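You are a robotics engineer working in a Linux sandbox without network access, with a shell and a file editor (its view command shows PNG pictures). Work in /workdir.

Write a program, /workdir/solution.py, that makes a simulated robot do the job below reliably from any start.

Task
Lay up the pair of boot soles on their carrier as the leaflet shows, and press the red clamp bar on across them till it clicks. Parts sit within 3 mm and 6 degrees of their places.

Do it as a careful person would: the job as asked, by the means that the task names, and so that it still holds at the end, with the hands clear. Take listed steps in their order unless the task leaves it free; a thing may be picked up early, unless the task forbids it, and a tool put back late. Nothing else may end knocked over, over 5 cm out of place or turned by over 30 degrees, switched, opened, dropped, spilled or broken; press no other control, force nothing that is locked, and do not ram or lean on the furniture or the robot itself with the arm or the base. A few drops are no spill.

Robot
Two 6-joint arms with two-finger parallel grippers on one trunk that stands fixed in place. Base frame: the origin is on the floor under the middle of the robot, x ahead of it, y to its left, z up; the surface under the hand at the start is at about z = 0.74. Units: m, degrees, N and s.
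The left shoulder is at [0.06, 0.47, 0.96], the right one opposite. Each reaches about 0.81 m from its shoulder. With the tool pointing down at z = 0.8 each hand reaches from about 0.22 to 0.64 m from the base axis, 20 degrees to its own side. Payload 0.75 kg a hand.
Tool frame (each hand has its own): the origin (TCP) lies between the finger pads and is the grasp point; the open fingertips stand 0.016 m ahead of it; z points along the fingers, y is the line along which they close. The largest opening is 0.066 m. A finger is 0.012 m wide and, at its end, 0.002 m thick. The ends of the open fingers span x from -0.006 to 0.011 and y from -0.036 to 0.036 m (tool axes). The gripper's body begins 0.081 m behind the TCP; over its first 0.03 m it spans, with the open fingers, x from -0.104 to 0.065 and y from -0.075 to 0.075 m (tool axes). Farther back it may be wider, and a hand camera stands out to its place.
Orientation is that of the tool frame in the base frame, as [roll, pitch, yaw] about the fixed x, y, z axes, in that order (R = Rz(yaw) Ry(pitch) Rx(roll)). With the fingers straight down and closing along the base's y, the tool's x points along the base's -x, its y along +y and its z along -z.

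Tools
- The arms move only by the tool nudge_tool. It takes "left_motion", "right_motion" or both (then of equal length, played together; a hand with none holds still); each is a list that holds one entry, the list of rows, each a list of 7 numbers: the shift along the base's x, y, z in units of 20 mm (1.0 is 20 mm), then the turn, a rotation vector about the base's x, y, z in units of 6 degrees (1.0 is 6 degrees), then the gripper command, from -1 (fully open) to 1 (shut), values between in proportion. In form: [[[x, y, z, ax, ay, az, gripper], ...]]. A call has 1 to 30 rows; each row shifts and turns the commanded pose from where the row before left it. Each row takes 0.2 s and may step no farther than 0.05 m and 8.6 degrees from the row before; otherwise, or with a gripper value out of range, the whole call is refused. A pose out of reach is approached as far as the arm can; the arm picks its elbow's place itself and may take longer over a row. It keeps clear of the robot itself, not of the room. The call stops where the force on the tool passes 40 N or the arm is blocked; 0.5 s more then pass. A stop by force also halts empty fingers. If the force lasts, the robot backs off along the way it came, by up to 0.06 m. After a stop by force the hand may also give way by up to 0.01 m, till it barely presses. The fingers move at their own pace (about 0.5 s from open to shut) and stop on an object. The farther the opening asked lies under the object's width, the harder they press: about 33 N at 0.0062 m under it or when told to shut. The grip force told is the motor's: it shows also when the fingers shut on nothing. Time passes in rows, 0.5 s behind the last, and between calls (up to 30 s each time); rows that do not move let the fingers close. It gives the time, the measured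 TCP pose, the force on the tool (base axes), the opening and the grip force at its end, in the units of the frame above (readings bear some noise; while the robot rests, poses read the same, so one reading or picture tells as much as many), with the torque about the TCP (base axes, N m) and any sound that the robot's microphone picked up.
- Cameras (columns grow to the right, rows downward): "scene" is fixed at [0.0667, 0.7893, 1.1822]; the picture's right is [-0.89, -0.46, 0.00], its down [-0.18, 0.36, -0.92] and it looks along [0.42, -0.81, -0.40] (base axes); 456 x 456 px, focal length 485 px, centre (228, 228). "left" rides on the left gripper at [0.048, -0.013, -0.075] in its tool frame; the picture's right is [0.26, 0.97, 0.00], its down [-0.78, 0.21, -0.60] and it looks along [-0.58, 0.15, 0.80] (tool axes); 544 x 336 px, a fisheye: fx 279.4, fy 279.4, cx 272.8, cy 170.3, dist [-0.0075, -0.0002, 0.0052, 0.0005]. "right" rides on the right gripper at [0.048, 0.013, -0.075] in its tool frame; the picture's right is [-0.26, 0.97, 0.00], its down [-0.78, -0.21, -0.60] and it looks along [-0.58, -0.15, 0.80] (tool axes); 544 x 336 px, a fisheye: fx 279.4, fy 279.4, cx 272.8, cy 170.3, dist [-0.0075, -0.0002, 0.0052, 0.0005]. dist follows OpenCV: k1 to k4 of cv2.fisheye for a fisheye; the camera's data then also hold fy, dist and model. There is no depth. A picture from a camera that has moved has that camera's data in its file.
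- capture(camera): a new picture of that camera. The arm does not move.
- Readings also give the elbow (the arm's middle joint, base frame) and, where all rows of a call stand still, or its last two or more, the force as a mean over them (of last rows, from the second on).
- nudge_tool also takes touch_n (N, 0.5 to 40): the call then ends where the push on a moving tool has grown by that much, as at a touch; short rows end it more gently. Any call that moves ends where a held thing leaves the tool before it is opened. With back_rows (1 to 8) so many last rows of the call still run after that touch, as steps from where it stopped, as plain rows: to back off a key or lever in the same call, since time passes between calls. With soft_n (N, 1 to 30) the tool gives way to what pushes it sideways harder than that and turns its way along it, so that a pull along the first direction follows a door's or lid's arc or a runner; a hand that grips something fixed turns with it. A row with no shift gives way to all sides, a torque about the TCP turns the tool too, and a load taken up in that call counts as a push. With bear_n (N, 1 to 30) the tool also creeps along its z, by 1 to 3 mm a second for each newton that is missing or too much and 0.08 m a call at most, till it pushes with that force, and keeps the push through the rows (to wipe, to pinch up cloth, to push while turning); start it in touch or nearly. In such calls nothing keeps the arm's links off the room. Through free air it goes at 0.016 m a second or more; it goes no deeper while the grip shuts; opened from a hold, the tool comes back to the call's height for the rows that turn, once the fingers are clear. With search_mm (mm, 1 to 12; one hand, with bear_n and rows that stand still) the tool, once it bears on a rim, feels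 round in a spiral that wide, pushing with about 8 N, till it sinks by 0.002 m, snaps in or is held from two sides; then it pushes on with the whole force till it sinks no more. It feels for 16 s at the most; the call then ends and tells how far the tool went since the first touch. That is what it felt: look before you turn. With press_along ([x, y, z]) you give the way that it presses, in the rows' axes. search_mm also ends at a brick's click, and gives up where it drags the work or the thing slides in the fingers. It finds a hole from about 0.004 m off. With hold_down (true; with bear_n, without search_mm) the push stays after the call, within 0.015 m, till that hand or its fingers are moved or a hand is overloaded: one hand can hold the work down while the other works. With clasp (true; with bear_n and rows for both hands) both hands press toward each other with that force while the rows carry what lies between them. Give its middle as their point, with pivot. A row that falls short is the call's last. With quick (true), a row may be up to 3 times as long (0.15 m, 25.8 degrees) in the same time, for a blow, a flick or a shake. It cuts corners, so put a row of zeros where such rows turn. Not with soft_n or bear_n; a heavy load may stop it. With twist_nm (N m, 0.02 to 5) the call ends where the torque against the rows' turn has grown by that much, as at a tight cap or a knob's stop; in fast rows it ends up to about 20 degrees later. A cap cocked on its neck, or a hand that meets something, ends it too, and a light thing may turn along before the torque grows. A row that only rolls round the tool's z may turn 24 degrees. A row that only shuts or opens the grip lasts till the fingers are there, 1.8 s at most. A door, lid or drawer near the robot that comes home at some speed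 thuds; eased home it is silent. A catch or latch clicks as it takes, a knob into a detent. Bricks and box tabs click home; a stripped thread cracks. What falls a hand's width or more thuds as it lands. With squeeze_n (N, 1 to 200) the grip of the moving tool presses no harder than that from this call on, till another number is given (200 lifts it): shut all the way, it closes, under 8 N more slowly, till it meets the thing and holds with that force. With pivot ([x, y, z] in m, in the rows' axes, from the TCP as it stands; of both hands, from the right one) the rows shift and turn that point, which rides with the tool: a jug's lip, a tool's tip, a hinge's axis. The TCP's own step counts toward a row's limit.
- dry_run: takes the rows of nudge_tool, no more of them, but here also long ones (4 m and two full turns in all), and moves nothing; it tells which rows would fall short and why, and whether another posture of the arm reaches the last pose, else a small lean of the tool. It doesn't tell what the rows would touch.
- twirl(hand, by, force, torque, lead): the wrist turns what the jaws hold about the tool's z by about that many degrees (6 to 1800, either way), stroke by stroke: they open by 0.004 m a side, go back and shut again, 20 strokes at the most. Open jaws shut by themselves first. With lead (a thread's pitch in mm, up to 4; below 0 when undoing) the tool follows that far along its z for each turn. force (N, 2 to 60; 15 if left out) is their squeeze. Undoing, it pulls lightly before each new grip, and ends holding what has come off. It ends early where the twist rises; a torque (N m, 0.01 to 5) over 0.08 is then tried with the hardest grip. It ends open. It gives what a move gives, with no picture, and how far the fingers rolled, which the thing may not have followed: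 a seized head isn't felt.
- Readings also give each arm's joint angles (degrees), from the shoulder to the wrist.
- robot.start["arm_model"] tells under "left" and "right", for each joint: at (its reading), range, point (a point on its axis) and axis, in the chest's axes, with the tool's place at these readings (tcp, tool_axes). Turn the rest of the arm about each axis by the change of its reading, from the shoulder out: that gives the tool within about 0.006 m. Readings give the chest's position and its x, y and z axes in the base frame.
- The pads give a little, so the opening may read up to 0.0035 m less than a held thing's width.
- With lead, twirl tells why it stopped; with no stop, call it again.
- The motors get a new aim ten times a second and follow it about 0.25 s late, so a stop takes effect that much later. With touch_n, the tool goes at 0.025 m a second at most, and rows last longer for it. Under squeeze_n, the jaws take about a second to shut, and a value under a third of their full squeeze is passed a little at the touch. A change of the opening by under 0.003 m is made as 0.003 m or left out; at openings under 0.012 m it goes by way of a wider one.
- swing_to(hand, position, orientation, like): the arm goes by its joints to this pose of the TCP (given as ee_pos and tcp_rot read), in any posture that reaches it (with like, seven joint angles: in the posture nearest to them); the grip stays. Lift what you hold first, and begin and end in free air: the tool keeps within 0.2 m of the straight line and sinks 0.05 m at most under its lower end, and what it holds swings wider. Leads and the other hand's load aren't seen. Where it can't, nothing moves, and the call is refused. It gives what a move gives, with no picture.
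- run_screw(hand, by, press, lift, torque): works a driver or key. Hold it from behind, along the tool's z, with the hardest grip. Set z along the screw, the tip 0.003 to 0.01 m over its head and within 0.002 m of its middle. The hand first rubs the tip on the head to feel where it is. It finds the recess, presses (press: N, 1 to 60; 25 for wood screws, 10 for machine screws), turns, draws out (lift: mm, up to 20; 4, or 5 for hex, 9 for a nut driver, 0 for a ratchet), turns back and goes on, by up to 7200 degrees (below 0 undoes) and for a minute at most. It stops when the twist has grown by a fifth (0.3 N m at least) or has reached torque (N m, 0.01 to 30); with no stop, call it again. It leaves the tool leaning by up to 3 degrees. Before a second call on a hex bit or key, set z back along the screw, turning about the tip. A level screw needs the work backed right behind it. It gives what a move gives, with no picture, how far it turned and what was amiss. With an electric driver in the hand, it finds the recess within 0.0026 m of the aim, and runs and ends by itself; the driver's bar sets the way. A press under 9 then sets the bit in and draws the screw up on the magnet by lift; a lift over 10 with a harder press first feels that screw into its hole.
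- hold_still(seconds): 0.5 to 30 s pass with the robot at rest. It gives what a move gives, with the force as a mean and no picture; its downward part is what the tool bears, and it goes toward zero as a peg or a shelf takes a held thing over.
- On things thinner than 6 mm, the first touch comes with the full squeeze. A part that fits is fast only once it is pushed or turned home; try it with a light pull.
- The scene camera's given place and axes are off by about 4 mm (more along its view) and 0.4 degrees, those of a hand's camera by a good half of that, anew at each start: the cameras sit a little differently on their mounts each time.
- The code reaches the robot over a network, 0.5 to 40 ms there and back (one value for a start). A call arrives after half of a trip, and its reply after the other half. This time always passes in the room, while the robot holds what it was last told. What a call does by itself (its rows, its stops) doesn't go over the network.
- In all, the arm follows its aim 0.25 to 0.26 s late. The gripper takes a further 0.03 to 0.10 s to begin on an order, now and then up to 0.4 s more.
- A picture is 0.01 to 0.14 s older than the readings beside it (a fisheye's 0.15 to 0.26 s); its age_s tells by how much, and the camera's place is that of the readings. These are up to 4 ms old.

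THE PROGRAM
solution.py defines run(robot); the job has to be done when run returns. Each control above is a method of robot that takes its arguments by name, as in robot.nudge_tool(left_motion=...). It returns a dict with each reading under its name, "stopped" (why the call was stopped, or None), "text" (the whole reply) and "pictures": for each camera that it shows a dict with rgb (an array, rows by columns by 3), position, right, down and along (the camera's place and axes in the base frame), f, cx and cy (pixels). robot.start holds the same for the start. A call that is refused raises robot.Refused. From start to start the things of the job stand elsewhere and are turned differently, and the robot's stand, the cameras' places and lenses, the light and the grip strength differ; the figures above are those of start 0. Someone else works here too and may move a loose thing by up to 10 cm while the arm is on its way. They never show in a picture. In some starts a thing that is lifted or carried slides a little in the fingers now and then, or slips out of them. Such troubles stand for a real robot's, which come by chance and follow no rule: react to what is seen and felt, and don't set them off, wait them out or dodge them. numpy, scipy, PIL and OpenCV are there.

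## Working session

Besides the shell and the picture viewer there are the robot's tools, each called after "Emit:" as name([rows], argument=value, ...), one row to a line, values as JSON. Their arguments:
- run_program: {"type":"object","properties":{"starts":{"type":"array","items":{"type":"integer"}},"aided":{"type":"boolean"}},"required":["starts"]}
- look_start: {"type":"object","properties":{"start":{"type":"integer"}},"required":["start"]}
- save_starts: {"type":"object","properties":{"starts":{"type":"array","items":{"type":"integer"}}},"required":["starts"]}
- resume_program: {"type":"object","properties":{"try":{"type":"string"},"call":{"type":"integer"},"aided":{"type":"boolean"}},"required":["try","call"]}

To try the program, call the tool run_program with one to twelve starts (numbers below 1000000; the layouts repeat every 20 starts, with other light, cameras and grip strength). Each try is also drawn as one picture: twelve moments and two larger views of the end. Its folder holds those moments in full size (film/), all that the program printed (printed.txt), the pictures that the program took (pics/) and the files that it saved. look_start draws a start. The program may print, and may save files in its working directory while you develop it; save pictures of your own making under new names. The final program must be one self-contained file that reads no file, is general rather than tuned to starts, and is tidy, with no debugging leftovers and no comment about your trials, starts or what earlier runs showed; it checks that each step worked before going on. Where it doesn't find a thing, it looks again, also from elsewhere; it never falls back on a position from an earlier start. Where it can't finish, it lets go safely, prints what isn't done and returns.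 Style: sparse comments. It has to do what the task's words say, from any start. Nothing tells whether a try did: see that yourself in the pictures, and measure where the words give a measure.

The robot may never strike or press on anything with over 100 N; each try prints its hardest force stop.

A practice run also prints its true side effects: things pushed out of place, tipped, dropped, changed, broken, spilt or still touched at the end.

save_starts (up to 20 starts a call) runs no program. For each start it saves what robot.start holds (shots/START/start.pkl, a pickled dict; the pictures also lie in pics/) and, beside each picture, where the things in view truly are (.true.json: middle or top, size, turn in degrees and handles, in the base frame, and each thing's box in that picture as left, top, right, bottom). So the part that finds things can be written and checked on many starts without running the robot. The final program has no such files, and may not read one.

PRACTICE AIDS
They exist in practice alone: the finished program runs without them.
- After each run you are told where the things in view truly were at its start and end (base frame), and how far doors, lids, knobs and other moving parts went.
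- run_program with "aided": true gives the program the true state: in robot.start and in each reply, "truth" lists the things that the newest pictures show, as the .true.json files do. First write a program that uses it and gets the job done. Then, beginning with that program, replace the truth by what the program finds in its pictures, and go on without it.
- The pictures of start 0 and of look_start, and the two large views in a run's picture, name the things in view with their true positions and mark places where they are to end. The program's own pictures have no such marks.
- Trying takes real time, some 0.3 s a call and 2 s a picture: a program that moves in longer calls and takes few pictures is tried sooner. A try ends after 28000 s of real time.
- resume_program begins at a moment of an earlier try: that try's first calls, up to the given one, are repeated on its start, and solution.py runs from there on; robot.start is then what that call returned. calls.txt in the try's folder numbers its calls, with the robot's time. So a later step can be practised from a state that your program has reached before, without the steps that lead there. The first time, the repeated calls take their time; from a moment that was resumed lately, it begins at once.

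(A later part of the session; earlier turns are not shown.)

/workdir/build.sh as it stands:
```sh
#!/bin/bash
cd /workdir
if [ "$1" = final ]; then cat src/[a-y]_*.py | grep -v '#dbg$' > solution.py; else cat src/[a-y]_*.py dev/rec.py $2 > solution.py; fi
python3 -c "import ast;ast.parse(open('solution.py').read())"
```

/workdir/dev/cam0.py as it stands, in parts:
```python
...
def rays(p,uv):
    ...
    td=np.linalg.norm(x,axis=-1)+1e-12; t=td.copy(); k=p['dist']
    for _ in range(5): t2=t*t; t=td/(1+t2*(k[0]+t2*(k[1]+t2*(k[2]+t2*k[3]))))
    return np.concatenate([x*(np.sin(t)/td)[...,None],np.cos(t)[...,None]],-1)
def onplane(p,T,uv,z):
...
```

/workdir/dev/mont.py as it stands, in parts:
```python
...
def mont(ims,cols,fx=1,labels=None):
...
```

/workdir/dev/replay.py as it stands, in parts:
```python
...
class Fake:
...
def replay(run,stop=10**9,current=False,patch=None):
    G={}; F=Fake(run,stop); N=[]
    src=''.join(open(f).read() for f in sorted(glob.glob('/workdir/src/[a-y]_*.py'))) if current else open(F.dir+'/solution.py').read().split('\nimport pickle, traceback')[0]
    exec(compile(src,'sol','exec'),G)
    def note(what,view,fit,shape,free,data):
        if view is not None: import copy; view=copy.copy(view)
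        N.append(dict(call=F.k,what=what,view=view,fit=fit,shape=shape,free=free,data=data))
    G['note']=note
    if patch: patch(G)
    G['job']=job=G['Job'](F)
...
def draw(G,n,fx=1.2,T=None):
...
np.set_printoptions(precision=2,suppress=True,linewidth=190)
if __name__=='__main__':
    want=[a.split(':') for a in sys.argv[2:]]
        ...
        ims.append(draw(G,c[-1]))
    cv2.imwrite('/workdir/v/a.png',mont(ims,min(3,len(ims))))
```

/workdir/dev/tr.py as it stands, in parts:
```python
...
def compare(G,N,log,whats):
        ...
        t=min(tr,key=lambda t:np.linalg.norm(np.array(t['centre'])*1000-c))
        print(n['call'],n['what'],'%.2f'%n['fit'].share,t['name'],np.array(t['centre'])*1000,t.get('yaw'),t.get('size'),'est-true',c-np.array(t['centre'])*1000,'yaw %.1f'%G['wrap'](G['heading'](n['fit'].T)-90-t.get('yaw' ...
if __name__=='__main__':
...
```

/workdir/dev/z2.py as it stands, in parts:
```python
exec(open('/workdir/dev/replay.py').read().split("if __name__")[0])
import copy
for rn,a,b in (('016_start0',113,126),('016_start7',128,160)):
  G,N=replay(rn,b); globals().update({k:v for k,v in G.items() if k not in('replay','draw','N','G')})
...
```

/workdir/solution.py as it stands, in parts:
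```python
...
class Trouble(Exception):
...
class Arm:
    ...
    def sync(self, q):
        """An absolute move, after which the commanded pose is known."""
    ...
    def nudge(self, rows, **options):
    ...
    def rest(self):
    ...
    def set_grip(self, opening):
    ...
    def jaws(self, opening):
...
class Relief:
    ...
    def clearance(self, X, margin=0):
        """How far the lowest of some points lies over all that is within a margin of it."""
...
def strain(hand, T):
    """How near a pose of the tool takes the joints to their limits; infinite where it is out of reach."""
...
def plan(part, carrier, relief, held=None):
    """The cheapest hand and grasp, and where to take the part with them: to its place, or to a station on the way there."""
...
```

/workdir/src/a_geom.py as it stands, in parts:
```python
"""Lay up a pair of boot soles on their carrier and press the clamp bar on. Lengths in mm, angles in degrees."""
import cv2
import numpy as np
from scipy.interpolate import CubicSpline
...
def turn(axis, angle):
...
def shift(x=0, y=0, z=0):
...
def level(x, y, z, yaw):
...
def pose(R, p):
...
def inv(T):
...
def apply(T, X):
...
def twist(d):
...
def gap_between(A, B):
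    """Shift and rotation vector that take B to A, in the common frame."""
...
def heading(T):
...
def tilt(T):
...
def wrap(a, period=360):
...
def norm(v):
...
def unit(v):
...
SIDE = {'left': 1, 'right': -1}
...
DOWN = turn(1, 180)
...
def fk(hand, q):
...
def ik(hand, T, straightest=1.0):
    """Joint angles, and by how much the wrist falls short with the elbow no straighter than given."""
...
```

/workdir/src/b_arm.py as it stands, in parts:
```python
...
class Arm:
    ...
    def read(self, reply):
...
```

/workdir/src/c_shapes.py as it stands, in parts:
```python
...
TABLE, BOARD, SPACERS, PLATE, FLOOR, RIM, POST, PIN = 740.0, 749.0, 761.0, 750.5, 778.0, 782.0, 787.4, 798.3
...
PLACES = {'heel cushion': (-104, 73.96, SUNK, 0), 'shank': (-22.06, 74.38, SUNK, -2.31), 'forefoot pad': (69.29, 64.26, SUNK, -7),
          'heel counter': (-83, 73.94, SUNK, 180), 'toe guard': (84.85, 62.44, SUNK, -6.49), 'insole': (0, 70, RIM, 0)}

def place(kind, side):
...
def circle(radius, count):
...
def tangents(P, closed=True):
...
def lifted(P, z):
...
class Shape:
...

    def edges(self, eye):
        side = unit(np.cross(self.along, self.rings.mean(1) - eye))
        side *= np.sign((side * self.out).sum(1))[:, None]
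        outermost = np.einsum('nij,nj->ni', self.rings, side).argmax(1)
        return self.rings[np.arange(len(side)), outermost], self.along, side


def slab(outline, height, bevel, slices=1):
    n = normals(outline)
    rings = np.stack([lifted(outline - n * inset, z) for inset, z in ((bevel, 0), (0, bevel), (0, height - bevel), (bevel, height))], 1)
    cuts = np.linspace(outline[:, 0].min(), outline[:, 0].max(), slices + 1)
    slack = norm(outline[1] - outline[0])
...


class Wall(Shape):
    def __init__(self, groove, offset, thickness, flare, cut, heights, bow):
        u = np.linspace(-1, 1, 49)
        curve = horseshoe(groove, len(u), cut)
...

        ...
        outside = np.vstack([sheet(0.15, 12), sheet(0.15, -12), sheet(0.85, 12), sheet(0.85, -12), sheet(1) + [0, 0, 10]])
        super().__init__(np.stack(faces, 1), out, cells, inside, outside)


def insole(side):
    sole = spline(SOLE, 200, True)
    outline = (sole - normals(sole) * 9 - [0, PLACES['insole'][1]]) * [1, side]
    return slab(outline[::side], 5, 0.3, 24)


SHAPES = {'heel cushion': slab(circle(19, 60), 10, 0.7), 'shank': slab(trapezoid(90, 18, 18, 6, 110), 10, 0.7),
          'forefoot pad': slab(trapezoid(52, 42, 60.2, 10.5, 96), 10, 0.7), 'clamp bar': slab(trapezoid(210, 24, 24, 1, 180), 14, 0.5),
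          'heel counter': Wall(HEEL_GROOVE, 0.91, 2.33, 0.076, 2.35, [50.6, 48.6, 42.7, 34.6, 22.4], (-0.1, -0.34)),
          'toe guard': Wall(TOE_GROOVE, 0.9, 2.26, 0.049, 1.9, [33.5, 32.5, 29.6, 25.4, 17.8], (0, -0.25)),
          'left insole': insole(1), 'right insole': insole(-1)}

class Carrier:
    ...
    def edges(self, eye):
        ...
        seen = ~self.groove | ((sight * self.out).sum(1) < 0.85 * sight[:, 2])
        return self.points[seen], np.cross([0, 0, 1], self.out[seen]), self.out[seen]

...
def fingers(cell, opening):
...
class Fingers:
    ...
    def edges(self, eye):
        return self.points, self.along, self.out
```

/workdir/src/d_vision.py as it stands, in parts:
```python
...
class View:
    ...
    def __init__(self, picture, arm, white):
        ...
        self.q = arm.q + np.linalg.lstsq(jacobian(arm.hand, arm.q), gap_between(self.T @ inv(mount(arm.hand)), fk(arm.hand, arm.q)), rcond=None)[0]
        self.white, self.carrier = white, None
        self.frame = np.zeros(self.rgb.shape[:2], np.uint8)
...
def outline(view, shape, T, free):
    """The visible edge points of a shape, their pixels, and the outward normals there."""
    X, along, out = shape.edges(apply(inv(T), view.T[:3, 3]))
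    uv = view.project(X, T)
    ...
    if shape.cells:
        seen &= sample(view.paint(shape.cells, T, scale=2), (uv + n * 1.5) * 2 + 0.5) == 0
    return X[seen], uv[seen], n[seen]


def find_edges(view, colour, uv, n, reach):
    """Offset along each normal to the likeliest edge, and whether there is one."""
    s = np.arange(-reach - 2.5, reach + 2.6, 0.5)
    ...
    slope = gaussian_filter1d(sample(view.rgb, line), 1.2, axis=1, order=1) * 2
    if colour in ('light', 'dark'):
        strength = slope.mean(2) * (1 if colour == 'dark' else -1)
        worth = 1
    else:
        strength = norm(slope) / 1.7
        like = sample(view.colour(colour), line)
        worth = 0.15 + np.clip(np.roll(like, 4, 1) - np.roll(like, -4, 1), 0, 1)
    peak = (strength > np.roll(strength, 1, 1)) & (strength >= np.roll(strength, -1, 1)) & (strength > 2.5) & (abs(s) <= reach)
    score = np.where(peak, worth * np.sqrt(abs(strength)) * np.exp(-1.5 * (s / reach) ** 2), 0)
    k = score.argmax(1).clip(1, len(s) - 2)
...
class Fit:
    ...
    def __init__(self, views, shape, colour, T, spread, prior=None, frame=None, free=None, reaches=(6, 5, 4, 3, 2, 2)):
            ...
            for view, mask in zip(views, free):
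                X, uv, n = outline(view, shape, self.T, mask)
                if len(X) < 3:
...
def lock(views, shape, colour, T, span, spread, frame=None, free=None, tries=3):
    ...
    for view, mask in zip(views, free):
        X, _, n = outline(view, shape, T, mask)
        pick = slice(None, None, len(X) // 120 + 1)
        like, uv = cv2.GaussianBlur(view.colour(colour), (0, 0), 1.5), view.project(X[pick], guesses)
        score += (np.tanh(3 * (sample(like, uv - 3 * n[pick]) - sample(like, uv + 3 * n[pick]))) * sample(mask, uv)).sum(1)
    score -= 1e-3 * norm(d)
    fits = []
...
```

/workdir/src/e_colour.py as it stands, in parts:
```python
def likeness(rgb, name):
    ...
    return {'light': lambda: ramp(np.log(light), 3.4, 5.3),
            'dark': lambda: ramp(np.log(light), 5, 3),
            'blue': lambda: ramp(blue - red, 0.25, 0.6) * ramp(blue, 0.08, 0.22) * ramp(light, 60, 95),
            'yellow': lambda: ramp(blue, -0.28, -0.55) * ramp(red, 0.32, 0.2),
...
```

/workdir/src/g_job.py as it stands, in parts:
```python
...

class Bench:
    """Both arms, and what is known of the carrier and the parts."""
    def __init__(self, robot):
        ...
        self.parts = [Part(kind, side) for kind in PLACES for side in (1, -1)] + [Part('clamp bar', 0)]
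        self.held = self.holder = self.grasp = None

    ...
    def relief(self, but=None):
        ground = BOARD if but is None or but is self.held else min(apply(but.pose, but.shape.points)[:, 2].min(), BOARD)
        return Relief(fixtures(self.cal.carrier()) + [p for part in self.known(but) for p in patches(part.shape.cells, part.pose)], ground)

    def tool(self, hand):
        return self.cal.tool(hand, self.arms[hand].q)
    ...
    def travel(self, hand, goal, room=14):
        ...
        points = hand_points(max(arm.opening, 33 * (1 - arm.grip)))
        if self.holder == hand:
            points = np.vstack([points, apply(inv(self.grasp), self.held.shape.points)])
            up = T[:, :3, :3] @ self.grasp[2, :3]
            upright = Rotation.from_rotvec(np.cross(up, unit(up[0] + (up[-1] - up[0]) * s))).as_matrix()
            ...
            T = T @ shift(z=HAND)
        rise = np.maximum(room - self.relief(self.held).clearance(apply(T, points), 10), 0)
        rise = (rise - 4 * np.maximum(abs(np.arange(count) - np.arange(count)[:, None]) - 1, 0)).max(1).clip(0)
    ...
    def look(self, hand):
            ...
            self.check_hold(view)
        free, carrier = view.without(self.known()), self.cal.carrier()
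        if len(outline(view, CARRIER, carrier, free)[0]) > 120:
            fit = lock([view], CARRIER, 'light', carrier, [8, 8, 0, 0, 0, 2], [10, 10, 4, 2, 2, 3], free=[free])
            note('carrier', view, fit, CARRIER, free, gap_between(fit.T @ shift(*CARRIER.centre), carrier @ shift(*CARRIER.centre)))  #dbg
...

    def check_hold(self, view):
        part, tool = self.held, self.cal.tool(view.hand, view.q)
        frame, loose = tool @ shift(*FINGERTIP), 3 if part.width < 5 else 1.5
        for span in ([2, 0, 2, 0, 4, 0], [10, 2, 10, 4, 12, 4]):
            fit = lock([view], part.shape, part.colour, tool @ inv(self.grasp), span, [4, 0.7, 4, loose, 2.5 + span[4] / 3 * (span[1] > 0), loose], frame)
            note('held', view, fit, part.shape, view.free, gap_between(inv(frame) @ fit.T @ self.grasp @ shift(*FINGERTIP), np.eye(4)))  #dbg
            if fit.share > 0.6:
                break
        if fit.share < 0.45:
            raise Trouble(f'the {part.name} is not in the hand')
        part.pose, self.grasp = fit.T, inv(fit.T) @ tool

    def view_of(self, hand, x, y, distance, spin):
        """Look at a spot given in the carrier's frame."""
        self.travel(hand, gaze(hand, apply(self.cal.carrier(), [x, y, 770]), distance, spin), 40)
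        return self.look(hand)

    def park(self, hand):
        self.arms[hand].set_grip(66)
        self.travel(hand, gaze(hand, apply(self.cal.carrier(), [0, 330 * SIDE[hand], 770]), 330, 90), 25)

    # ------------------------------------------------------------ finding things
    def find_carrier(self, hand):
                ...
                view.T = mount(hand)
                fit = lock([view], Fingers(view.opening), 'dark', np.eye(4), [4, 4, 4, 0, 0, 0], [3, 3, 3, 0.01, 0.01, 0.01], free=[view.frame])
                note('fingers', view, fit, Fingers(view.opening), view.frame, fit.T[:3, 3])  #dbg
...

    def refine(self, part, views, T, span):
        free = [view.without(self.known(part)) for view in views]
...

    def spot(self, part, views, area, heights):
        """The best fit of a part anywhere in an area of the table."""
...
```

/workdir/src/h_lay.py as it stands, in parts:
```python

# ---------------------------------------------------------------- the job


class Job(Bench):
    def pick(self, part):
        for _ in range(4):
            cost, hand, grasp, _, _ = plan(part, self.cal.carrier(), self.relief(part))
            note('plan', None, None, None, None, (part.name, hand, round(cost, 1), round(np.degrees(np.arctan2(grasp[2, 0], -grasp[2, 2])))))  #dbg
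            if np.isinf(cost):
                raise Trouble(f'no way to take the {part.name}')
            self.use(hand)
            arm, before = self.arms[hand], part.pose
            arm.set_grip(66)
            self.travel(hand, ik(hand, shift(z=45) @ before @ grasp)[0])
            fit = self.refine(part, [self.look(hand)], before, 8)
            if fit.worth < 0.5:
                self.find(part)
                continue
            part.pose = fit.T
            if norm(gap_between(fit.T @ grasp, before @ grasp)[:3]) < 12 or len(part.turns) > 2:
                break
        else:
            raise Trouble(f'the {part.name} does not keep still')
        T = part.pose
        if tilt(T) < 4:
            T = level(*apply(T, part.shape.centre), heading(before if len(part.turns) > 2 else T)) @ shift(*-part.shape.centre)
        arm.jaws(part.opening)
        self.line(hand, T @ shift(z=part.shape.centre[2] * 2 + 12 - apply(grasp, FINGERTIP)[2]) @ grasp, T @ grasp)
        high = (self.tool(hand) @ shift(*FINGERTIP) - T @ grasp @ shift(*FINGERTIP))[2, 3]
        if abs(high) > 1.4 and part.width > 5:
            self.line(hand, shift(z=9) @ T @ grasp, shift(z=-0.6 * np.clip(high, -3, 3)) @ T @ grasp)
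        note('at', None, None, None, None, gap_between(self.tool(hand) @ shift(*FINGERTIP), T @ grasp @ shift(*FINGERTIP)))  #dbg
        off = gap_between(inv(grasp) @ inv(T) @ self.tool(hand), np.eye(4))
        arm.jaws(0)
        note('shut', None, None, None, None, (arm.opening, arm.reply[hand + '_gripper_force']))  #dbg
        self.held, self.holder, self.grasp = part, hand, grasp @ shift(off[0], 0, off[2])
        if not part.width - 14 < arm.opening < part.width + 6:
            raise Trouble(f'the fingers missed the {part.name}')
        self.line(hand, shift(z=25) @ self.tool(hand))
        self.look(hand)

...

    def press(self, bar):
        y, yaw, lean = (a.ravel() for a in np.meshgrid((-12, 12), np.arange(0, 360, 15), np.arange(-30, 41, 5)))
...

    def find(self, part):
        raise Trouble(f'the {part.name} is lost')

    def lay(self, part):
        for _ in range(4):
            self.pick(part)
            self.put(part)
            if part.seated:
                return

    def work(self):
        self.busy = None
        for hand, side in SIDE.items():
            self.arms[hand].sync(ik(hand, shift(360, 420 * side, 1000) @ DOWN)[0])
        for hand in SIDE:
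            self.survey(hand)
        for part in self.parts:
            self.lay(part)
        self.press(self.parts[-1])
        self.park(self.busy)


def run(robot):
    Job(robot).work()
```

```bash
cd /workdir; cp -r src /tmp/src_c3; python3 - <<'E'
import re
def sub(f,a,b,n=1):
    s=open('src/'+f).read(); assert a in s,(f,a); open('src/'+f,'w').write(s.replace(a,b) if n==0 else s.replace(a,b,n))
sub('c_shapes.py','''    def edges(self, eye):
        side = unit(np.cross(self.along, self.rings.mean(1) - eye))
        side *= np.sign((side * self.out).sum(1))[:, None]
        outermost = np.einsum('nij,nj->ni', self.rings, side).argmax(1)
        return self.rings[np.arange(len(side)), outermost], self.along, side
''','''    def edges(self, eye):
        """Edge points, the way along and out of each, and its tone: 1 if lighter inside, -1 if darker, 0 if told by colour."""
        side = unit(np.cross(self.along, self.rings.mean(1) - eye))
        side *= np.sign((side * self.out).sum(1))[:, None]
        outermost = np.einsum('nij,nj->ni', self.rings, side).argmax(1)
        return self.rings[np.arange(len(side)), outermost], self.along, side, np.zeros(len(side))

    def squashed(self, axis, width):
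        S = pose(np.eye(3) + (width / np.ptp(self.points @ axis) - 1) * np.outer(axis, axis), (0, 0, 0))
        return Shape(apply(S, self.rings), self.out, [apply(S, cell) for cell in self.cells], apply(S, self.inside), apply(S, self.outside))
''')
sub('c_shapes.py','''    def __init__(self, groove, offset, thickness, flare, cut, heights, bow):
''','''    def __init__(self, groove, offset, thickness, flare, cut, heights, bow, pale):
''')
sub('c_shapes.py','''        super().__init__(np.stack(faces, 1), out, cells, inside, outside)
''','''        super().__init__(np.stack(faces, 1), out, cells, inside, outside)
        self.pale, self.top = pale, out[:, 2] > 0
        tips, way, across = [0, -1] * 4, tangents(sheet(1), False), lifted(n, 0)
        self.band = (np.vstack([sheet(1, -thickness / 2)[1:-1], sheet(1, thickness / 2)[1:-1], sheet(1)[tips]]),
                     np.vstack([way[1:-1], way[1:-1], across[tips]]),
                     np.vstack([-across[1:-1], across[1:-1], way[tips] * np.tile([[-1], [1]], (4, 1))]), np.ones(2 * len(u) + 4))

    def edges(self, eye):
        """From near by, the top of a pale wall shows as a bright band."""
        edges = super().edges(eye)
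        if self.pale and norm(eye) < 260:
            return [np.concatenate([a[~self.top], b]) for a, b in zip(edges, self.band)]
        return edges
''')
sub('c_shapes.py','(-0.1, -0.34))','(-0.1, -0.34), True)')
sub('c_shapes.py','(0, -0.25))','(0, -0.25), False)')
sub('c_shapes.py','self.out[seen]), self.out[seen]','self.out[seen]), self.out[seen], np.ones(seen.sum())')
sub('c_shapes.py','        return self.points, self.along, self.out','        return self.points, self.along, self.out, -np.ones(len(self.out))')
sub('d_vision.py','''    """The visible edge points of a shape, their pixels, and the outward normals there."""
    X, along, out = shape''','''    """The visible edge points of a shape, their pixels, and the outward normals and tones there."""
    X, along, out, tone = shape''')
sub('d_vision.py','''        seen &= sample(view.paint(shape.cells, T, scale=2), (uv + n * 1.5) * 2 + 0.5) == 0
    return X[seen], uv[seen], n[seen]''','''        seen &= (tone != 0) | (sample(view.paint(shape.cells, T, scale=2), (uv + n * 1.5) * 2 + 0.5) == 0)
    return X[seen], uv[seen], n[seen], tone[seen, None]''')
sub('d_vision.py','def find_edges(view, colour, uv, n, reach):','def find_edges(view, colour, uv, n, tone, reach):')
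sub('d_vision.py','''    if colour in ('light', 'dark'):
        strength = slope.mean(2) * (1 if colour == 'dark' else -1)
        worth = 1
    else:
        strength = norm(slope) / 1.7
        like = sample(view.colour(colour), line)
        worth = 0.15 + np.clip(np.roll(like, 4, 1) - np.roll(like, -4, 1), 0, 1)
''','''    like = sample(view.colour(colour), line)
    strength = np.where(tone, -tone * slope.mean(2), norm(slope) / 1.7)
    worth = np.where(tone, 1, 0.15 + np.clip(np.roll(like, 4, 1) - np.roll(like, -4, 1), 0, 1))
''')
sub('d_vision.py','X, uv, n = outline(view, shape, self.T, mask)','X, uv, n, tone = outline(view, shape, self.T, mask)')
sub('d_vision.py','find_edges(view, colour, uv, n, reach)\n                X','find_edges(view, colour, uv, n, tone, reach)\n                X')
sub('d_vision.py','''        X, _, n = outline(view, shape, T, mask)
        pick = slice(None, None, len(X) // 120 + 1)
        like, uv = cv2.GaussianBlur(view.colour(colour), (0, 0), 1.5), view.project(X[pick], guesses)
        score += (np.tanh(3 * (sample(like, uv - 3 * n[pick]) - sample(like, uv + 3 * n[pick]))) * sample(mask, uv)).sum(1)
''','''        edges = outline(view, shape, T, mask)
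        X, _, n, tone = (a[::len(a) // 120 + 1] for a in edges)
        like, uv = cv2.GaussianBlur(np.dstack([view.colour(colour), view.colour('light')]), (0, 0), 1.5), view.project(X, guesses)
        step = np.tanh(3 * (sample(like, uv - 2.5 * n) - sample(like, uv + 2.5 * n)))
        score += (np.where(tone.T, tone.T * step[..., 1], step[..., 0]) * sample(mask, uv)).sum(1)
''')
sub('e_colour.py',"            'dark': lambda: ramp(np.log(light), 5, 3),\n","")
sub('g_job.py',"Fingers(view.opening), 'dark',","Fingers(view.opening), 'light',")
E
cat > dev/z3.py <<'E'
exec(open('/workdir/dev/replay.py').read().split("if __name__")[0])
G0,N=replay('016_start7',214)
G={}; exec(''.join(open(f).read() for f in sorted(glob.glob('/workdir/src/[a-y]_*.py'))),G); globals().update({k:v for k,v in G.items() if k not in('run',)})
log=pickle.load(open('/workdir/runs/016_start7/log.pkl','rb')); sh=SHAPES['heel counter']; seen=set(); ims=[]
for n in N:
    if n['call']<164 or not(n['what']=='held' or 'counter' in n['what']) or n['call'] in seen: continue
    seen.add(n['call']); v=View.__new__(View); v.__dict__=n['view'].__dict__
    tool=v.T@inv(G0['job'].cal.mount(v.hand)); fr=tool@shift(*FINGERTIP)
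    if n['what']!='held':
        f=lock([v],sh,'white',n['fit'].T if n['call']!=178 else v.carrier@place('heel counter',1),[4,4,0,4,4,4],[10,10,4,10,10,10],free=[n['free']]); first=True
    elif first:
        f0=n['fit'].T; d=n['data']; T0=fr@inv(twist(d))@inv(fr)@f0
        f=lock([v],sh,'white',T0,[4,0,2,0,0,6],[2.5,.7,1,1.5,1,3],fr); anchor=inv(tool)@f.T; first=False; print('first',gap_between(inv(fr)@f.T@inv(T0)@fr,np.eye(4)))
        g=lock([v],sh,'white',T0,[4,0,2,0,0,6],[4,.7,4,3,3,3],fr); print('loose',gap_between(inv(fr)@g.T@inv(T0)@fr,np.eye(4)),g.share)
    else:
        f=Fit([v],sh,'white',tool@anchor,[.5,.3,.3,.4,.4,.5],frame=fr,reaches=(3,2,2)); print('   moved',gap_between(inv(fr)@f.T@inv(tool@anchor)@fr,np.eye(4)))
    c=apply(f.T,sh.centre); t=min(log[n['call']][2]['truth'],key=lambda t:norm(np.array(t['centre'])*1000-c))
    print(n['call'],n['what'],'%.2f %d'%(f.share,f.count),c-np.array(t['centre'])*1000,'yaw %.1f'%wrap(heading(f.T)-90-t['yaw'],180),'tilt %.1f'%tilt(f.T),t['tilt'])
    if n['call'] in(169,173,178,188,196,214): ims.append(draw(G,dict(n,view=v,fit=f,shape=sh),2.4)[:480,230:1100])
cv2.imwrite('/workdir/v/a.png',mont(ims,2))
E
python3 dev/z3.py
```

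```text
Trouble the right heel counter is not in the hand
164 left heel counter 0.87 161 [ 2.17 -1.9   0.54] yaw -0.0 tilt 0.5 0
first [ 0.54 -1.03  0.19  0.51  0.49  4.29]
loose [ 0.66 -0.85  0.82  0.52  0.53  4.57] 0.7951075165532169
169 held 0.80 71 [ 2.06 -1.84  0.33] yaw -0.1 tilt 1.3 1
   moved [ 0.14 -0.12 -0.03  0.14  0.13  0.26]
171 held 0.82 71 [ 1.92 -0.99 -0.91] yaw -0.3 tilt 0.5 1
   moved [ 0.05  0.04  0.05 -0.21 -0.13  0.04]
173 held 0.76 71 [ 1.6  -1.47 -0.95] yaw 0.2 tilt 1.8 2
178 left heel counter 0.66 164 [ 1.26 -2.87 -3.11] yaw 2.4 tilt 1.8 0
183 right heel counter 0.89 157 [ 0.27 -2.01  0.97] yaw 0.1 tilt 0.1 0
first [ 0.31  1.15  0.58 -1.02  0.45 -2.83]
loose [ 0.33  0.9   1.8  -0.91  0.77 -3.15] 0.817210009214815
188 held 0.80 71 [ 0.65 -1.36  0.82] yaw -0.7 tilt 1.5 2
   moved [ 0.02  0.11 -0.   -0.12  0.07 -0.11]
190 held 0.77 71 [ 0.94 -1.73  1.92] yaw -0.9 tilt 0.5 1
   moved [ 0.17  0.01  0.04  0.58 -0.05 -0.31]
192 held 0.78 71 [ 0.67 -1.41  1.67] yaw -0.1 tilt 3.2 4
   moved [-0.01  0.09  0.02  0.12 -0.09 -0.09]
194 held 0.83 71 [ 1.35 -1.34  1.83] yaw -0.3 tilt 3.0 3
   moved [-0.02  0.    0.05  0.27 -0.07  0.08]
196 held 0.79 71 [ 0.66 -0.67  1.83] yaw -0.6 tilt 1.9 2
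   moved [ 0.08  0.09 -0.04  0.15 -0.06 -0.17]
198 held 0.79 71 [ 1.6  -0.99  1.51] yaw -0.4 tilt 1.8 2
   moved [ 0.05  0.02  0.04  0.09  0.01 -0.09]
200 held 0.83 71 [ 0.93 -1.04  1.41] yaw -0.2 tilt 1.5 1
   moved [-0.03  0.09 -0.01 -0.01 -0.01 -0.06]
202 held 0.82 71 [ 1.14 -1.24  1.8 ] yaw -0.2 tilt 1.4 1
   moved [-0.07  0.1   0.02  0.02 -0.08 -0.14]
204 held 0.80 70 [ 1.46 -1.22  1.3 ] yaw -0.9 tilt 2.2 2
   moved [-0.09  0.16  0.07 -0.1   0.05 -0.09]
206 held 0.81 70 [ 0.5  -1.45  2.12] yaw -1.0 tilt 1.9 2
   moved [ 0.02  0.12  0.03 -0.02  0.05 -0.16]
208 held 0.80 71 [ 1.27 -1.14  2.05] yaw -0.4 tilt 1.8 1
   moved [ 0.02  0.1   0.   -0.09  0.07 -0.13]
210 held 0.83 71 [ 0.6  -0.47  2.  ] yaw -1.0 tilt 1.7 1
   moved [-0.04  0.13  0.01 -0.   -0.06 -0.09]
212 held 0.81 70 [ 0.23 -1.92  1.57] yaw -2.2 tilt 14.5 15
   moved [-0.01  0.21  0.06  0.02  0.2  -0.21]
214 held 0.76 70 [ 0.4  -1.5   1.66] yaw -1.9 tilt 14.3 14
```

View /workdir/v/a.png

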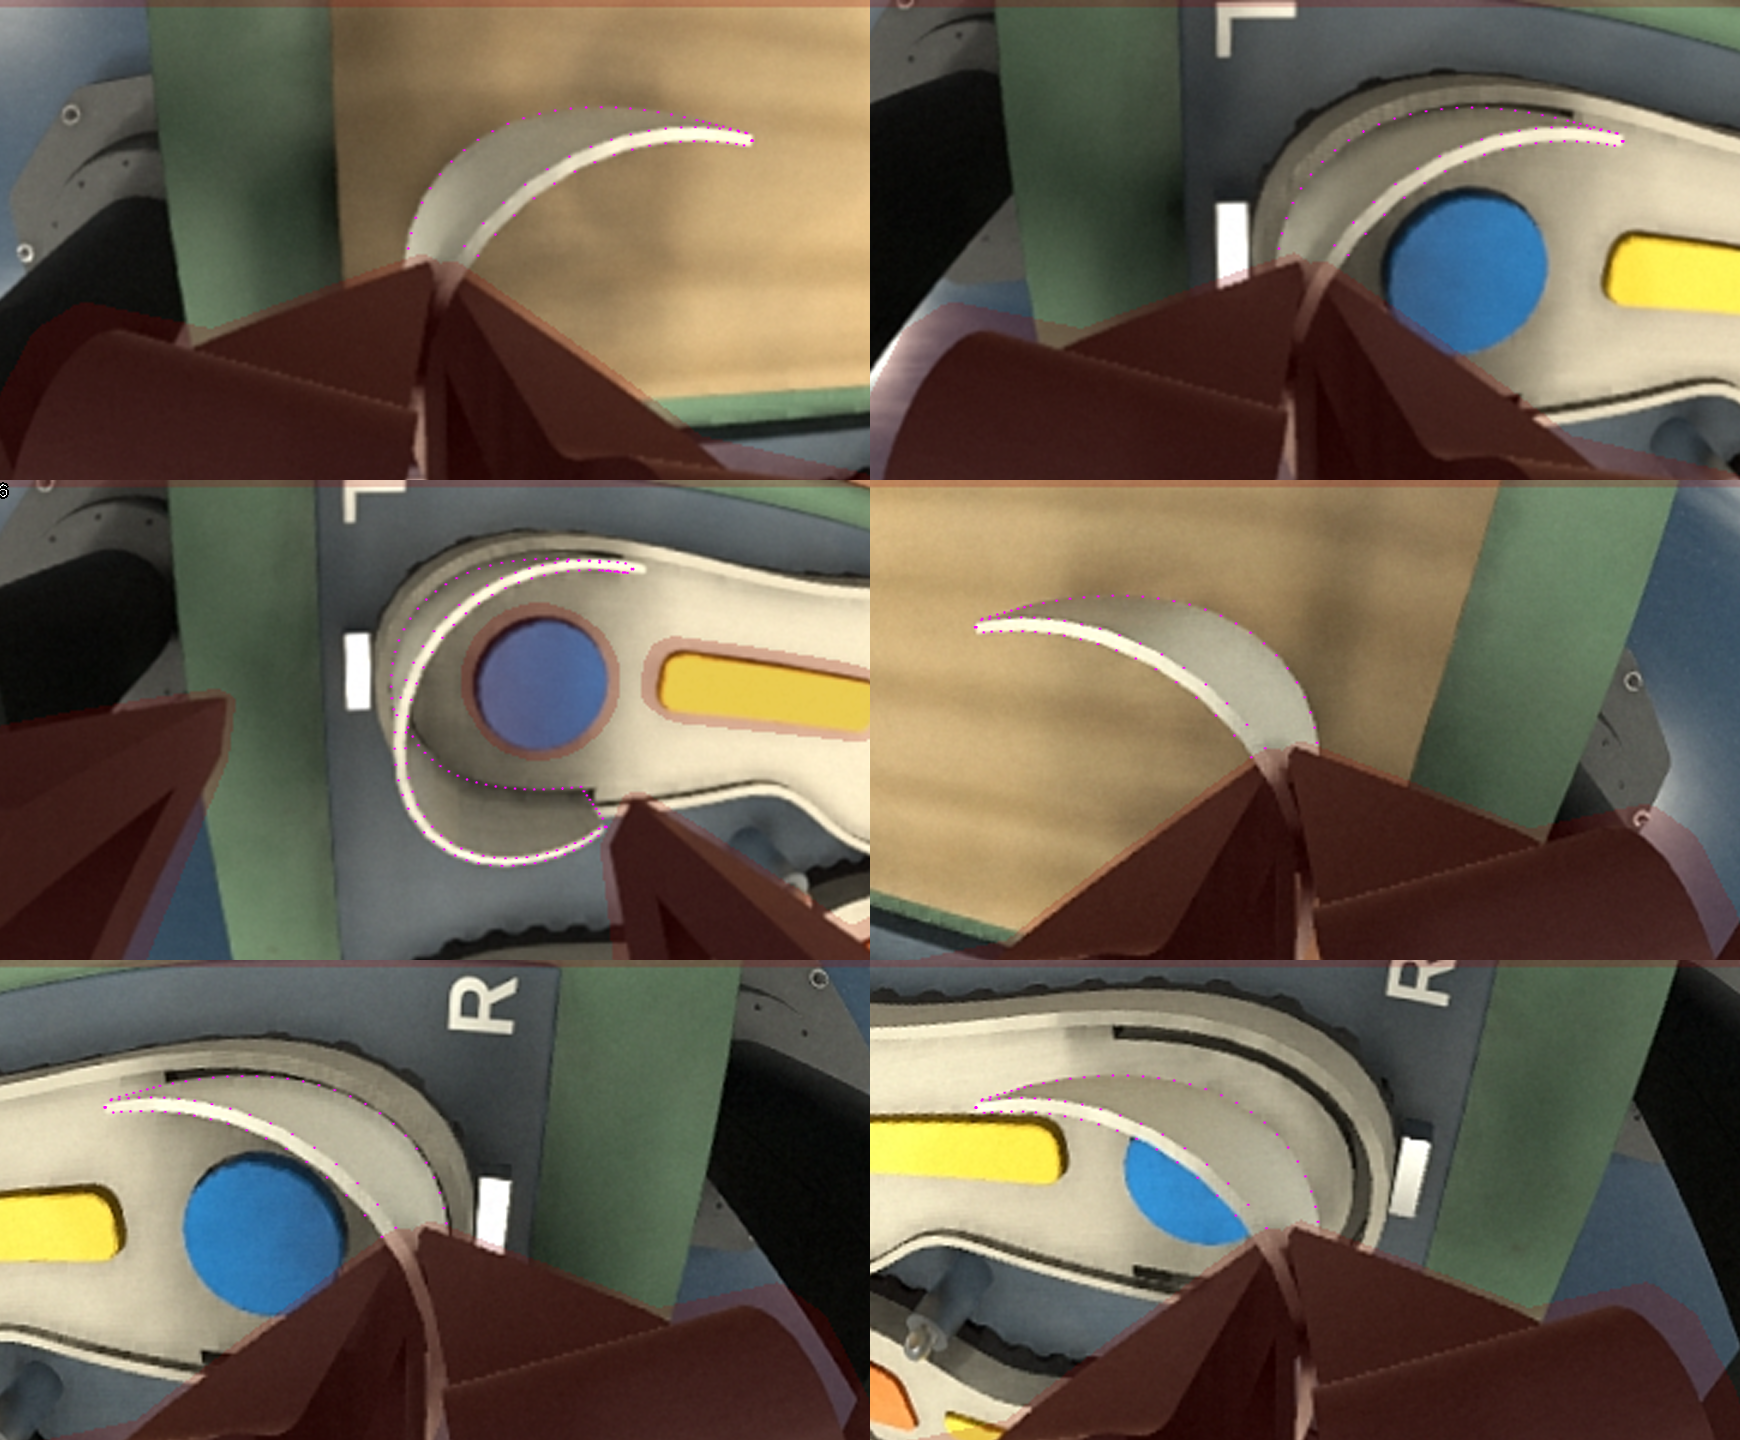

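```bash
cd /workdir; python3 - <<'E'
def sub(f,a,b,n=1):
    s=open('src/'+f).read(); assert a in s,(f,a); open('src/'+f,'w').write(s.replace(a,b) if n==0 else s.replace(a,b,n))
sub('c_shapes.py','''

def slab(''','''
    def sunk(self, depth):
        """What shows of it in a pocket."""
        shape = copy.copy(self)
        shape.rings = np.maximum(self.rings, [-np.inf, -np.inf, depth])
        shape.cells = [np.maximum(cell, [-np.inf, -np.inf, depth]) for cell in self.cells]
        return shape


def slab(''')
sub('c_shapes.py','''        self.pale, self.top = pale, out[:, 2] > 0
''','''        self.pale, self.top, self.shown = pale, out[:, 2] > 0, np.ones(len(out), bool)
''')
sub('c_shapes.py','''            return [np.concatenate([a[~self.top], b]) for a, b in zip(edges, self.band)]
        return edges
''','''            return [np.concatenate([a[self.shown & ~self.top], b]) for a, b in zip(edges, self.band)]
        return [a[self.shown] for a in edges]

    def sunk(self, depth):
        shape = copy.copy(self)
        shape.shown = self.rings[:, 0, 2] > depth + 4
        return shape
''')
sub('a_geom.py','import cv2\n','import copy\n\nimport cv2\n')
s=open('src/g_job.py').read()
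a=s.index('    def check_hold'); b=s.index('    def view_of')
s=s[:a]+'''    def check_hold(self, view):
        """Measure how the part lies in the fingers. Its outline tells little of its depth and pitch, so these stay as they were unless it has slid."""
        hold, tool = self.hold, self.cal.tool(view.hand, view.q)
        frame, T = tool @ shift(*FINGERTIP), tool @ inv(hold.anchor)
        if hold.share:
            fit = Fit([view], hold.shape, hold.part.colour, T, [0.6, 0.3, 0.3, 0.4, 0.4, 0.6], frame=frame, reaches=(4, 3, 2, 2))
        else:
            fit = lock([view], hold.shape, hold.part.colour, T, [4, 0, 2, 0, 0, 6], [2.5, 0.7, 1, 1.2, 0.8, 3], frame)
        note('held', view, fit, hold.shape, view.free, gap_between(inv(frame) @ fit.T @ inv(T) @ frame, np.eye(4)))  #dbg
        if fit.share < max(hold.share - 0.15, 0.6):
            slid = lock([view], hold.shape, hold.part.colour, T, [12, 0, 12, 0, 12, 4], [8, 1, 8, 2, 6, 3], frame, tries=6)
            note('held wide', view, slid, hold.shape, view.free, gap_between(inv(frame) @ slid.T @ inv(T) @ frame, np.eye(4)))  #dbg
            if slid.share > fit.share + 0.12:
                fit, hold.share = slid, 0
        if fit.share < 0.42:
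            raise Trouble(f'the {hold.part.name} is not seen in the hand')
        hold.part.pose, hold.grasp = fit.T, inv(fit.T) @ tool
        if not hold.share:
            hold.anchor, hold.share = hold.grasp, fit.share

'''+s[b:]
s=s.replace('''class Bench:''','''class Hold:
    """A part in a hand. The grasp is the tool's pose in the part's frame."""

    def __init__(self, part, arm, grasp):
        self.part, self.hand, self.origin = part, arm.hand, part.pose
        self.grasp = self.anchor = grasp
        self.share = 0
        squashes = part.kind == 'forefoot pad'
        self.shape = part.shape.squashed(unit(grasp[:3, 1] * [1, 1, 0]), arm.opening + 1.2) if squashes else part.shape


class Bench:''')
s=s.replace("self.held = self.holder = self.grasp = None","self.hold = self.busy = None")
s=s.replace("ground = BOARD if but is None or but is self.held else","ground = BOARD if but is None or self.hold else")
s=s.replace('''        if self.holder == hand:
            points = np.vstack([points, apply(inv(self.grasp), self.held.shape.points)])
            up = T[:, :3, :3] @ self.grasp[2, :3]''','''        hold = self.holds(hand)
        if hold:
            points = np.vstack([points, apply(inv(hold.grasp), hold.shape.points)])
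            up = T[:, :3, :3] @ hold.grasp[2, :3]''')
s=s.replace("self.relief(self.held).clearance","self.relief(hold and hold.part).clearance")
s=s.replace('''    def tool(self, hand):''','''    def holds(self, hand):
        return self.hold if self.hold and self.hold.hand == hand else None

    def tool(self, hand):''')
s=s.replace('''        if self.holder == hand:
            self.check_hold''','''        if self.holds(hand):
            self.check_hold''')
s=s.replace('''        if self.holder == hand:
            self.held.pose = self.cal.tool(hand, view.q) @ inv(self.grasp)
''','''        if self.holds(hand):
            self.hold.part.pose = self.cal.tool(hand, view.q) @ inv(self.hold.grasp)
''')
s=s.replace('''    def park(self, hand):''','''    def another_view(self, hand, target, distance, views):
        """Look at a point from a direction unlike those of earlier views."""
        q = np.array([gaze(hand, target, distance, spin) for spin in range(-180, 180, 20)])
        tools = fk(hand, q)
        sight = unit((tools @ mount(hand))[:, :3, 3] - target)
        cost = np.minimum(strain(hand, tools), 5) + abs(q - self.arms[hand].q).max(1) / 150 + ramp(sight[:, 2], 0.8, 0.5)
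        for view in views:
            cost += 3 * ramp(sight @ unit(view.T[:3, 3] - target), 0.8, 1)
        self.travel(hand, q[cost.argmin()], 25)
        return self.look(hand)

    def use(self, hand):
        if self.busy not in (None, hand):
            self.park(self.busy)
        self.busy = hand

    def park(self, hand):''')
a=s.index('    def refine'); b=s.index('    def spot')
s=s[:a]+'''    def refine(self, part, views, T, span, rocks=False, depth=0):
        """Fit a part near a pose. One view tells little of a flat part's tilt."""
        free, shape = [view.without(self.known(part)) for view in views], part.shape.sunk(depth) if depth else part.shape
        rocks = rocks or part.width < 5
        fit = lock(views, shape, part.colour, T, [span, span, 2 * len(views) - 2, *[min(2 * span, 8) * rocks] * 2, 4], [10, 10, 4, *[10 if rocks else 1] * 2, 10], free=free)
        seen = [shows(view, shape, part.colour, fit.T, mask) for view, mask in zip(views, free)]
        fit.worth = fit.share * min(np.nan_to_num(np.fmax.reduce(seen)) * 2, 1) * min(fit.count / 30, 1)
        note(part.name, views[-1], fit, shape, free[-1], np.r_[gap_between(fit.T @ shift(*part.shape.centre), T @ shift(*part.shape.centre)), fit.worth])  #dbg
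        return fit

'''+s[b:]
s=s.replace("[span, span, 2 * len(views) - 2, *[min(2 * span, 8) * rocks] * 2, 4]","[span, span, 0, *[min(2 * span, 8) * rocks] * 2, 4]")
s+='''
    def find(self, part):
        """Look for a part about where it was last seen, then all over the table."""
        middle = apply(self.cal.carrier(), [0, 0, BOARD])
        spots = [middle + [0, y, 0] for y in (290, 0, -290)]
        if part.pose is not None:
            spots.insert(0, np.r_[apply(part.pose, part.shape.centre)[:2], BOARD])
        part.pose, part.seated = None, False
        for spot in spots:
            hand, views = 'left' if spot[1] > 0 else 'right', []
            self.use(hand)
            self.arms[hand].set_grip(66)
            for _ in range(3):
                views.append(self.another_view(hand, spot, 310, views))
            fit = self.spot(part, views, (spot[0] - 230, spot[0] + 230, spot[1] - 220, spot[1] + 220), (TABLE, BOARD, SPACERS, FLOOR, FLOOR + 10))
            if fit and fit.worth > 0.3:
                spot, views = apply(fit.T, part.shape.centre), []
                for _ in range(2):
                    views.append(self.another_view(hand, spot, 220, views))
                fit = self.refine(part, views, fit.T, 6, True)
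                if fit.worth > 0.55:
                    part.pose = fit.T
                    return
        raise Trouble(f'the {part.name} is not to be seen')
'''
open('src/g_job.py','w').write(s)
s=open('src/h_lay.py').read()
press=s[s.index('    def press'):s.index('    def find')]
s='''

# ---------------------------------------------------------------- the job


class Job(Bench):
    def approach(self, part):
        """Choose hand and grasp, and measure the part anew from just over it."""
        for _ in range(4):
            if part.pose is None:
                self.find(part)
            cost, hand, grasp, _, _ = plan(part, self.cal.carrier(), self.relief(part))
            note('plan', None, None, None, None, (part.name, hand, round(cost, 1), round(np.degrees(np.arctan2(grasp[2, 0], -grasp[2, 2])))))  #dbg
            if np.isinf(cost):
                raise Trouble(f'no way to take the {part.name}')
            self.use(hand)
            before = part.pose
            self.arms[hand].set_grip(66)
            self.travel(hand, ik(hand, shift(z=45) @ before @ grasp)[0])
            fit = self.refine(part, [self.look(hand)], before, 8)
            if fit.worth < 0.5:
                self.find(part)
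                continue
            part.pose = fit.T @ turn(2, (heading(before) - heading(fit.T)) * (len(part.turns) > 2))
            if tilt(part.pose) < 4:
                part.pose = level(*apply(part.pose, part.shape.centre), heading(part.pose)) @ shift(*-part.shape.centre)
            if norm(gap_between(part.pose @ grasp, before @ grasp)[:3]) < 12:
                return hand, grasp
        raise Trouble(f'the {part.name} does not keep still')

    def pick(self, part):
        hand, grasp = self.approach(part)
        arm, goal, tip = self.arms[hand], part.pose @ grasp, shift(*FINGERTIP)
        arm.jaws(part.opening)
        self.line(hand, part.pose @ shift(z=part.shape.centre[2] * 2 + 12 - apply(grasp, FINGERTIP)[2]) @ grasp, goal)
        high = (self.tool(hand) @ tip - goal @ tip)[2, 3]
        if abs(high) > 1.4 and part.width > 5:
            self.line(hand, shift(z=9) @ goal, shift(z=-0.6 * np.clip(high, -3, 3)) @ goal)
        note('at', None, None, None, None, gap_between(self.tool(hand) @ tip, goal @ tip))  #dbg
        off = gap_between(inv(goal @ tip) @ self.tool(hand) @ tip, np.eye(4))
        arm.jaws(0)
        note('shut', None, None, None, None, (arm.opening, arm.reply[hand + '_gripper_force']))  #dbg
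        if not 0.7 * part.width - 4 < arm.opening < part.width + 6:
            self.let_go(hand, part)
            raise Trouble(f'the fingers missed the {part.name}')
        self.hold = Hold(part, arm, grasp @ shift(off[0], 0, off[2]))
        self.line(hand, shift(z=25) @ self.tool(hand))
        self.look(hand)

    def lower(self, goal, final):
        """Set the held part down at a pose in the carrier's frame. A part that lands on the brink of its seat is lifted and tried anew."""
        hand, part = self.hold.hand, self.hold.part
        middle, aim = shift(*part.shape.centre[:2]), np.zeros(3)
        depth, sink = (part.depth, 1) if final and part.depth else (0, -0.5)
        tool = lambda carrier, z: carrier @ goal @ middle @ level(*aim[:2], z, aim[2]) @ inv(middle) @ self.hold.grasp
        hover = max(depth + 10, 6 - self.relief(part).clearance(apply(self.cal.carrier() @ goal, part.shape.points), 6))
        self.travel(hand, ik(hand, tool(self.cal.carrier(), hover))[0])
        for attempt in range(8):
            if attempt:
                self.line(hand, shift(z=depth + 8 - foot[:, 2].min()) @ self.tool(hand))
            carrier = self.look(hand).carrier
            now = inv(carrier @ goal) @ part.pose
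            if len(part.turns) > 2:
                goal = goal @ turn(2, heading(now))
            self.line(hand, tool(carrier, max(now[2, 3] - 3, depth + 4)), tool(carrier, sink))
            self.cal.loosen(0.5)
            now = inv(self.look(hand).carrier @ goal) @ part.pose
            miss = np.r_[(inv(middle) @ now @ middle)[:2, 3], heading(now)]
            foot = apply(now, part.shape.foot)
            note('poke', None, None, None, None, np.r_[miss, foot[:, 2].min(), foot[:, 2].max(), self.arms[hand].force[2]])  #dbg
            if not final or foot[:, 2].max() < max(depth - 2, 3) and norm((foot - part.shape.foot)[:, :2]).max() < (3 if depth else 1.5):
                return
            wish = 0.7 * circle(1, 5)[attempt % 5] * (attempt > 2) * bool(depth)
            aim += 0.7 * (np.r_[wish, 0] - miss.clip(-2, 2))

    def let_go(self, hand, part):
        self.arms[hand].rest()
        self.arms[hand].jaws(part.opening)
        self.hold = None
        self.line(hand, shift(z=45) @ self.tool(hand))
        self.arms[hand].jaws(66)

    def put(self):
        hand, part, carrier = self.hold.hand, self.hold.part, self.cal.carrier()
        cost, _, _, goal, final = plan(part, carrier, self.relief(part), (hand, self.hold.grasp))
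        note('put', None, None, None, None, (round(cost, 1), final))  #dbg
        if np.isinf(cost):
            raise Trouble(f'no way to put the {part.name} down')
        self.lower(inv(carrier) @ goal, final)
        self.let_go(hand, part)
        if final:
            self.inspect(hand, part)

    def inspect(self, hand, part):
        """Measure from two sides whether a part sits in its place."""
        views = [self.look(hand)]
        views.append(self.another_view(hand, apply(part.pose, part.shape.centre), 190, views))
        carrier = self.cal.carrier()
        for view in views:
            view.T = carrier @ inv(view.carrier) @ view.T
        places = part.places(carrier)
        place = places[abs(wrap(heading(places) - heading(part.pose))).argmin()]
        fit = self.refine(part, views, place, 2, True, 6 * (part.depth == 6))
        miss = gap_between(fit.T @ shift(*part.shape.centre), place @ shift(*part.shape.centre))
        note('inspect', None, None, None, None, np.r_[miss, fit.worth])  #dbg
        part.pose = fit.T
        part.seated = fit.worth > 0.5 and norm(miss[:2]) < 2.5 and miss[2] < (6 if part.kind == 'clamp bar' else 2) and tilt(fit.T) < 4.5
        if fit.worth <= 0.5:
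            self.find(part)

'''+press+'''    def recover(self):
        """After a stop or a failed check: get the arms clear and the hand empty."""
        for arm in self.arms.values():
            if arm.astray:
                arm.nudge([[0, 0, 0.6, 0, 0, 0, arm.grip]] * 3)
                arm.sync(arm.q)
        if self.hold:
            hand, part = self.hold.hand, self.hold.part
            if self.arms[hand].opening > 0.5:
                self.travel(hand, ik(hand, shift(z=20) @ self.hold.origin @ self.hold.grasp)[0])
                self.line(hand, shift(z=1.5) @ self.hold.origin @ self.hold.grasp)
                part.pose = self.hold.origin
            self.let_go(hand, part)
            self.find(part)

    def lay(self, part):
        for _ in range(8):
            try:
                self.pick(part)
                self.put()
            except Trouble as trouble:
                note('TROUBLE', None, None, None, None, trouble)  #dbg
                self.recover()
            if part.seated:
                return
        raise Trouble(f'the {part.name} could not be laid')

    def work(self):
        for hand, side in SIDE.items():
            self.arms[hand].sync(ik(hand, shift(360, 420 * side, 1000) @ DOWN)[0])
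        for hand in SIDE:
            self.survey(hand)
        for part in self.parts:
            self.lay(part)
        self.press(self.parts[-1])
        self.park(self.busy)


def run(robot):
    Job(robot).work()
'''
open('src/h_lay.py','w').write(s)
sub('g_job.py','''        free, carrier = view.without(self.known()), self.cal.carrier()
''','''        free, carrier = view.without(self.known()), self.cal.carrier()
        view.carrier = carrier
''')
sub('d_vision.py','self.white, self.carrier = white, None','self.white = white')
sub('h_lay.py','for _ in range(8):\n            try','for _ in range(5):\n            try')
E
./build.sh dev; python3 -m pyflakes solution.py 2>/dev/null | head; grep -n "holder\|self.held\|self.grasp" src/*.py; python3 - <<'E'
exec(open('/workdir/dev/replay.py').read().split("if __name__")[0])
G,N=replay('016_start7',75,current=True)
for n in N[-12:]: print(n['call'],n['what'],n['fit'] and n['fit'].share,n['data'])
E
```

```text
src/f_plan.py:117:        self.grasps, self.costs = self.ways_to_hold()
src/g_job.py:29:        self.grasp = self.anchor = grasp
diverged at 55 nudge_tool capture
37 plan None ('left heel cushion', 'left', np.float64(0.1), 10)
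39 left heel cushion 0.856169766165192 [-1.59 -3.67 -2.95  0.14 -0.1   0.    0.86]
41 at None [-0.78 -0.02 -1.33  0.02  0.16 -0.3 ]
42 shut None (35.2, 32.5)
44 held 0.751749878563546 [-0.62  0.48 -0.97  0.04 -0.19 -0.34]
44 put None (np.float64(0.0), np.True_)
46 held 0.7688391155761615 [ 0.11 -0.05 -0.04 -0.   -0.04  0.01]
46 carrier 0.9222066127516018 [ 0.46  0.33 -0.39  0.1  -0.17  0.01]
48 held 0.7475649667846606 [ 0.15  0.09 -0.11  0.   -0.05 -0.02]
48 carrier 0.9134265548092172 [ 0.48 -0.19  0.11  0.1  -0.11  0.01]
48 poke None [ 0.78 -0.05  0.06  2.82  3.2   6.3 ]
53 carrier 0.9524402194664278 [-0.35  0.17 -0.21  0.04 -0.2   0.  ]
```

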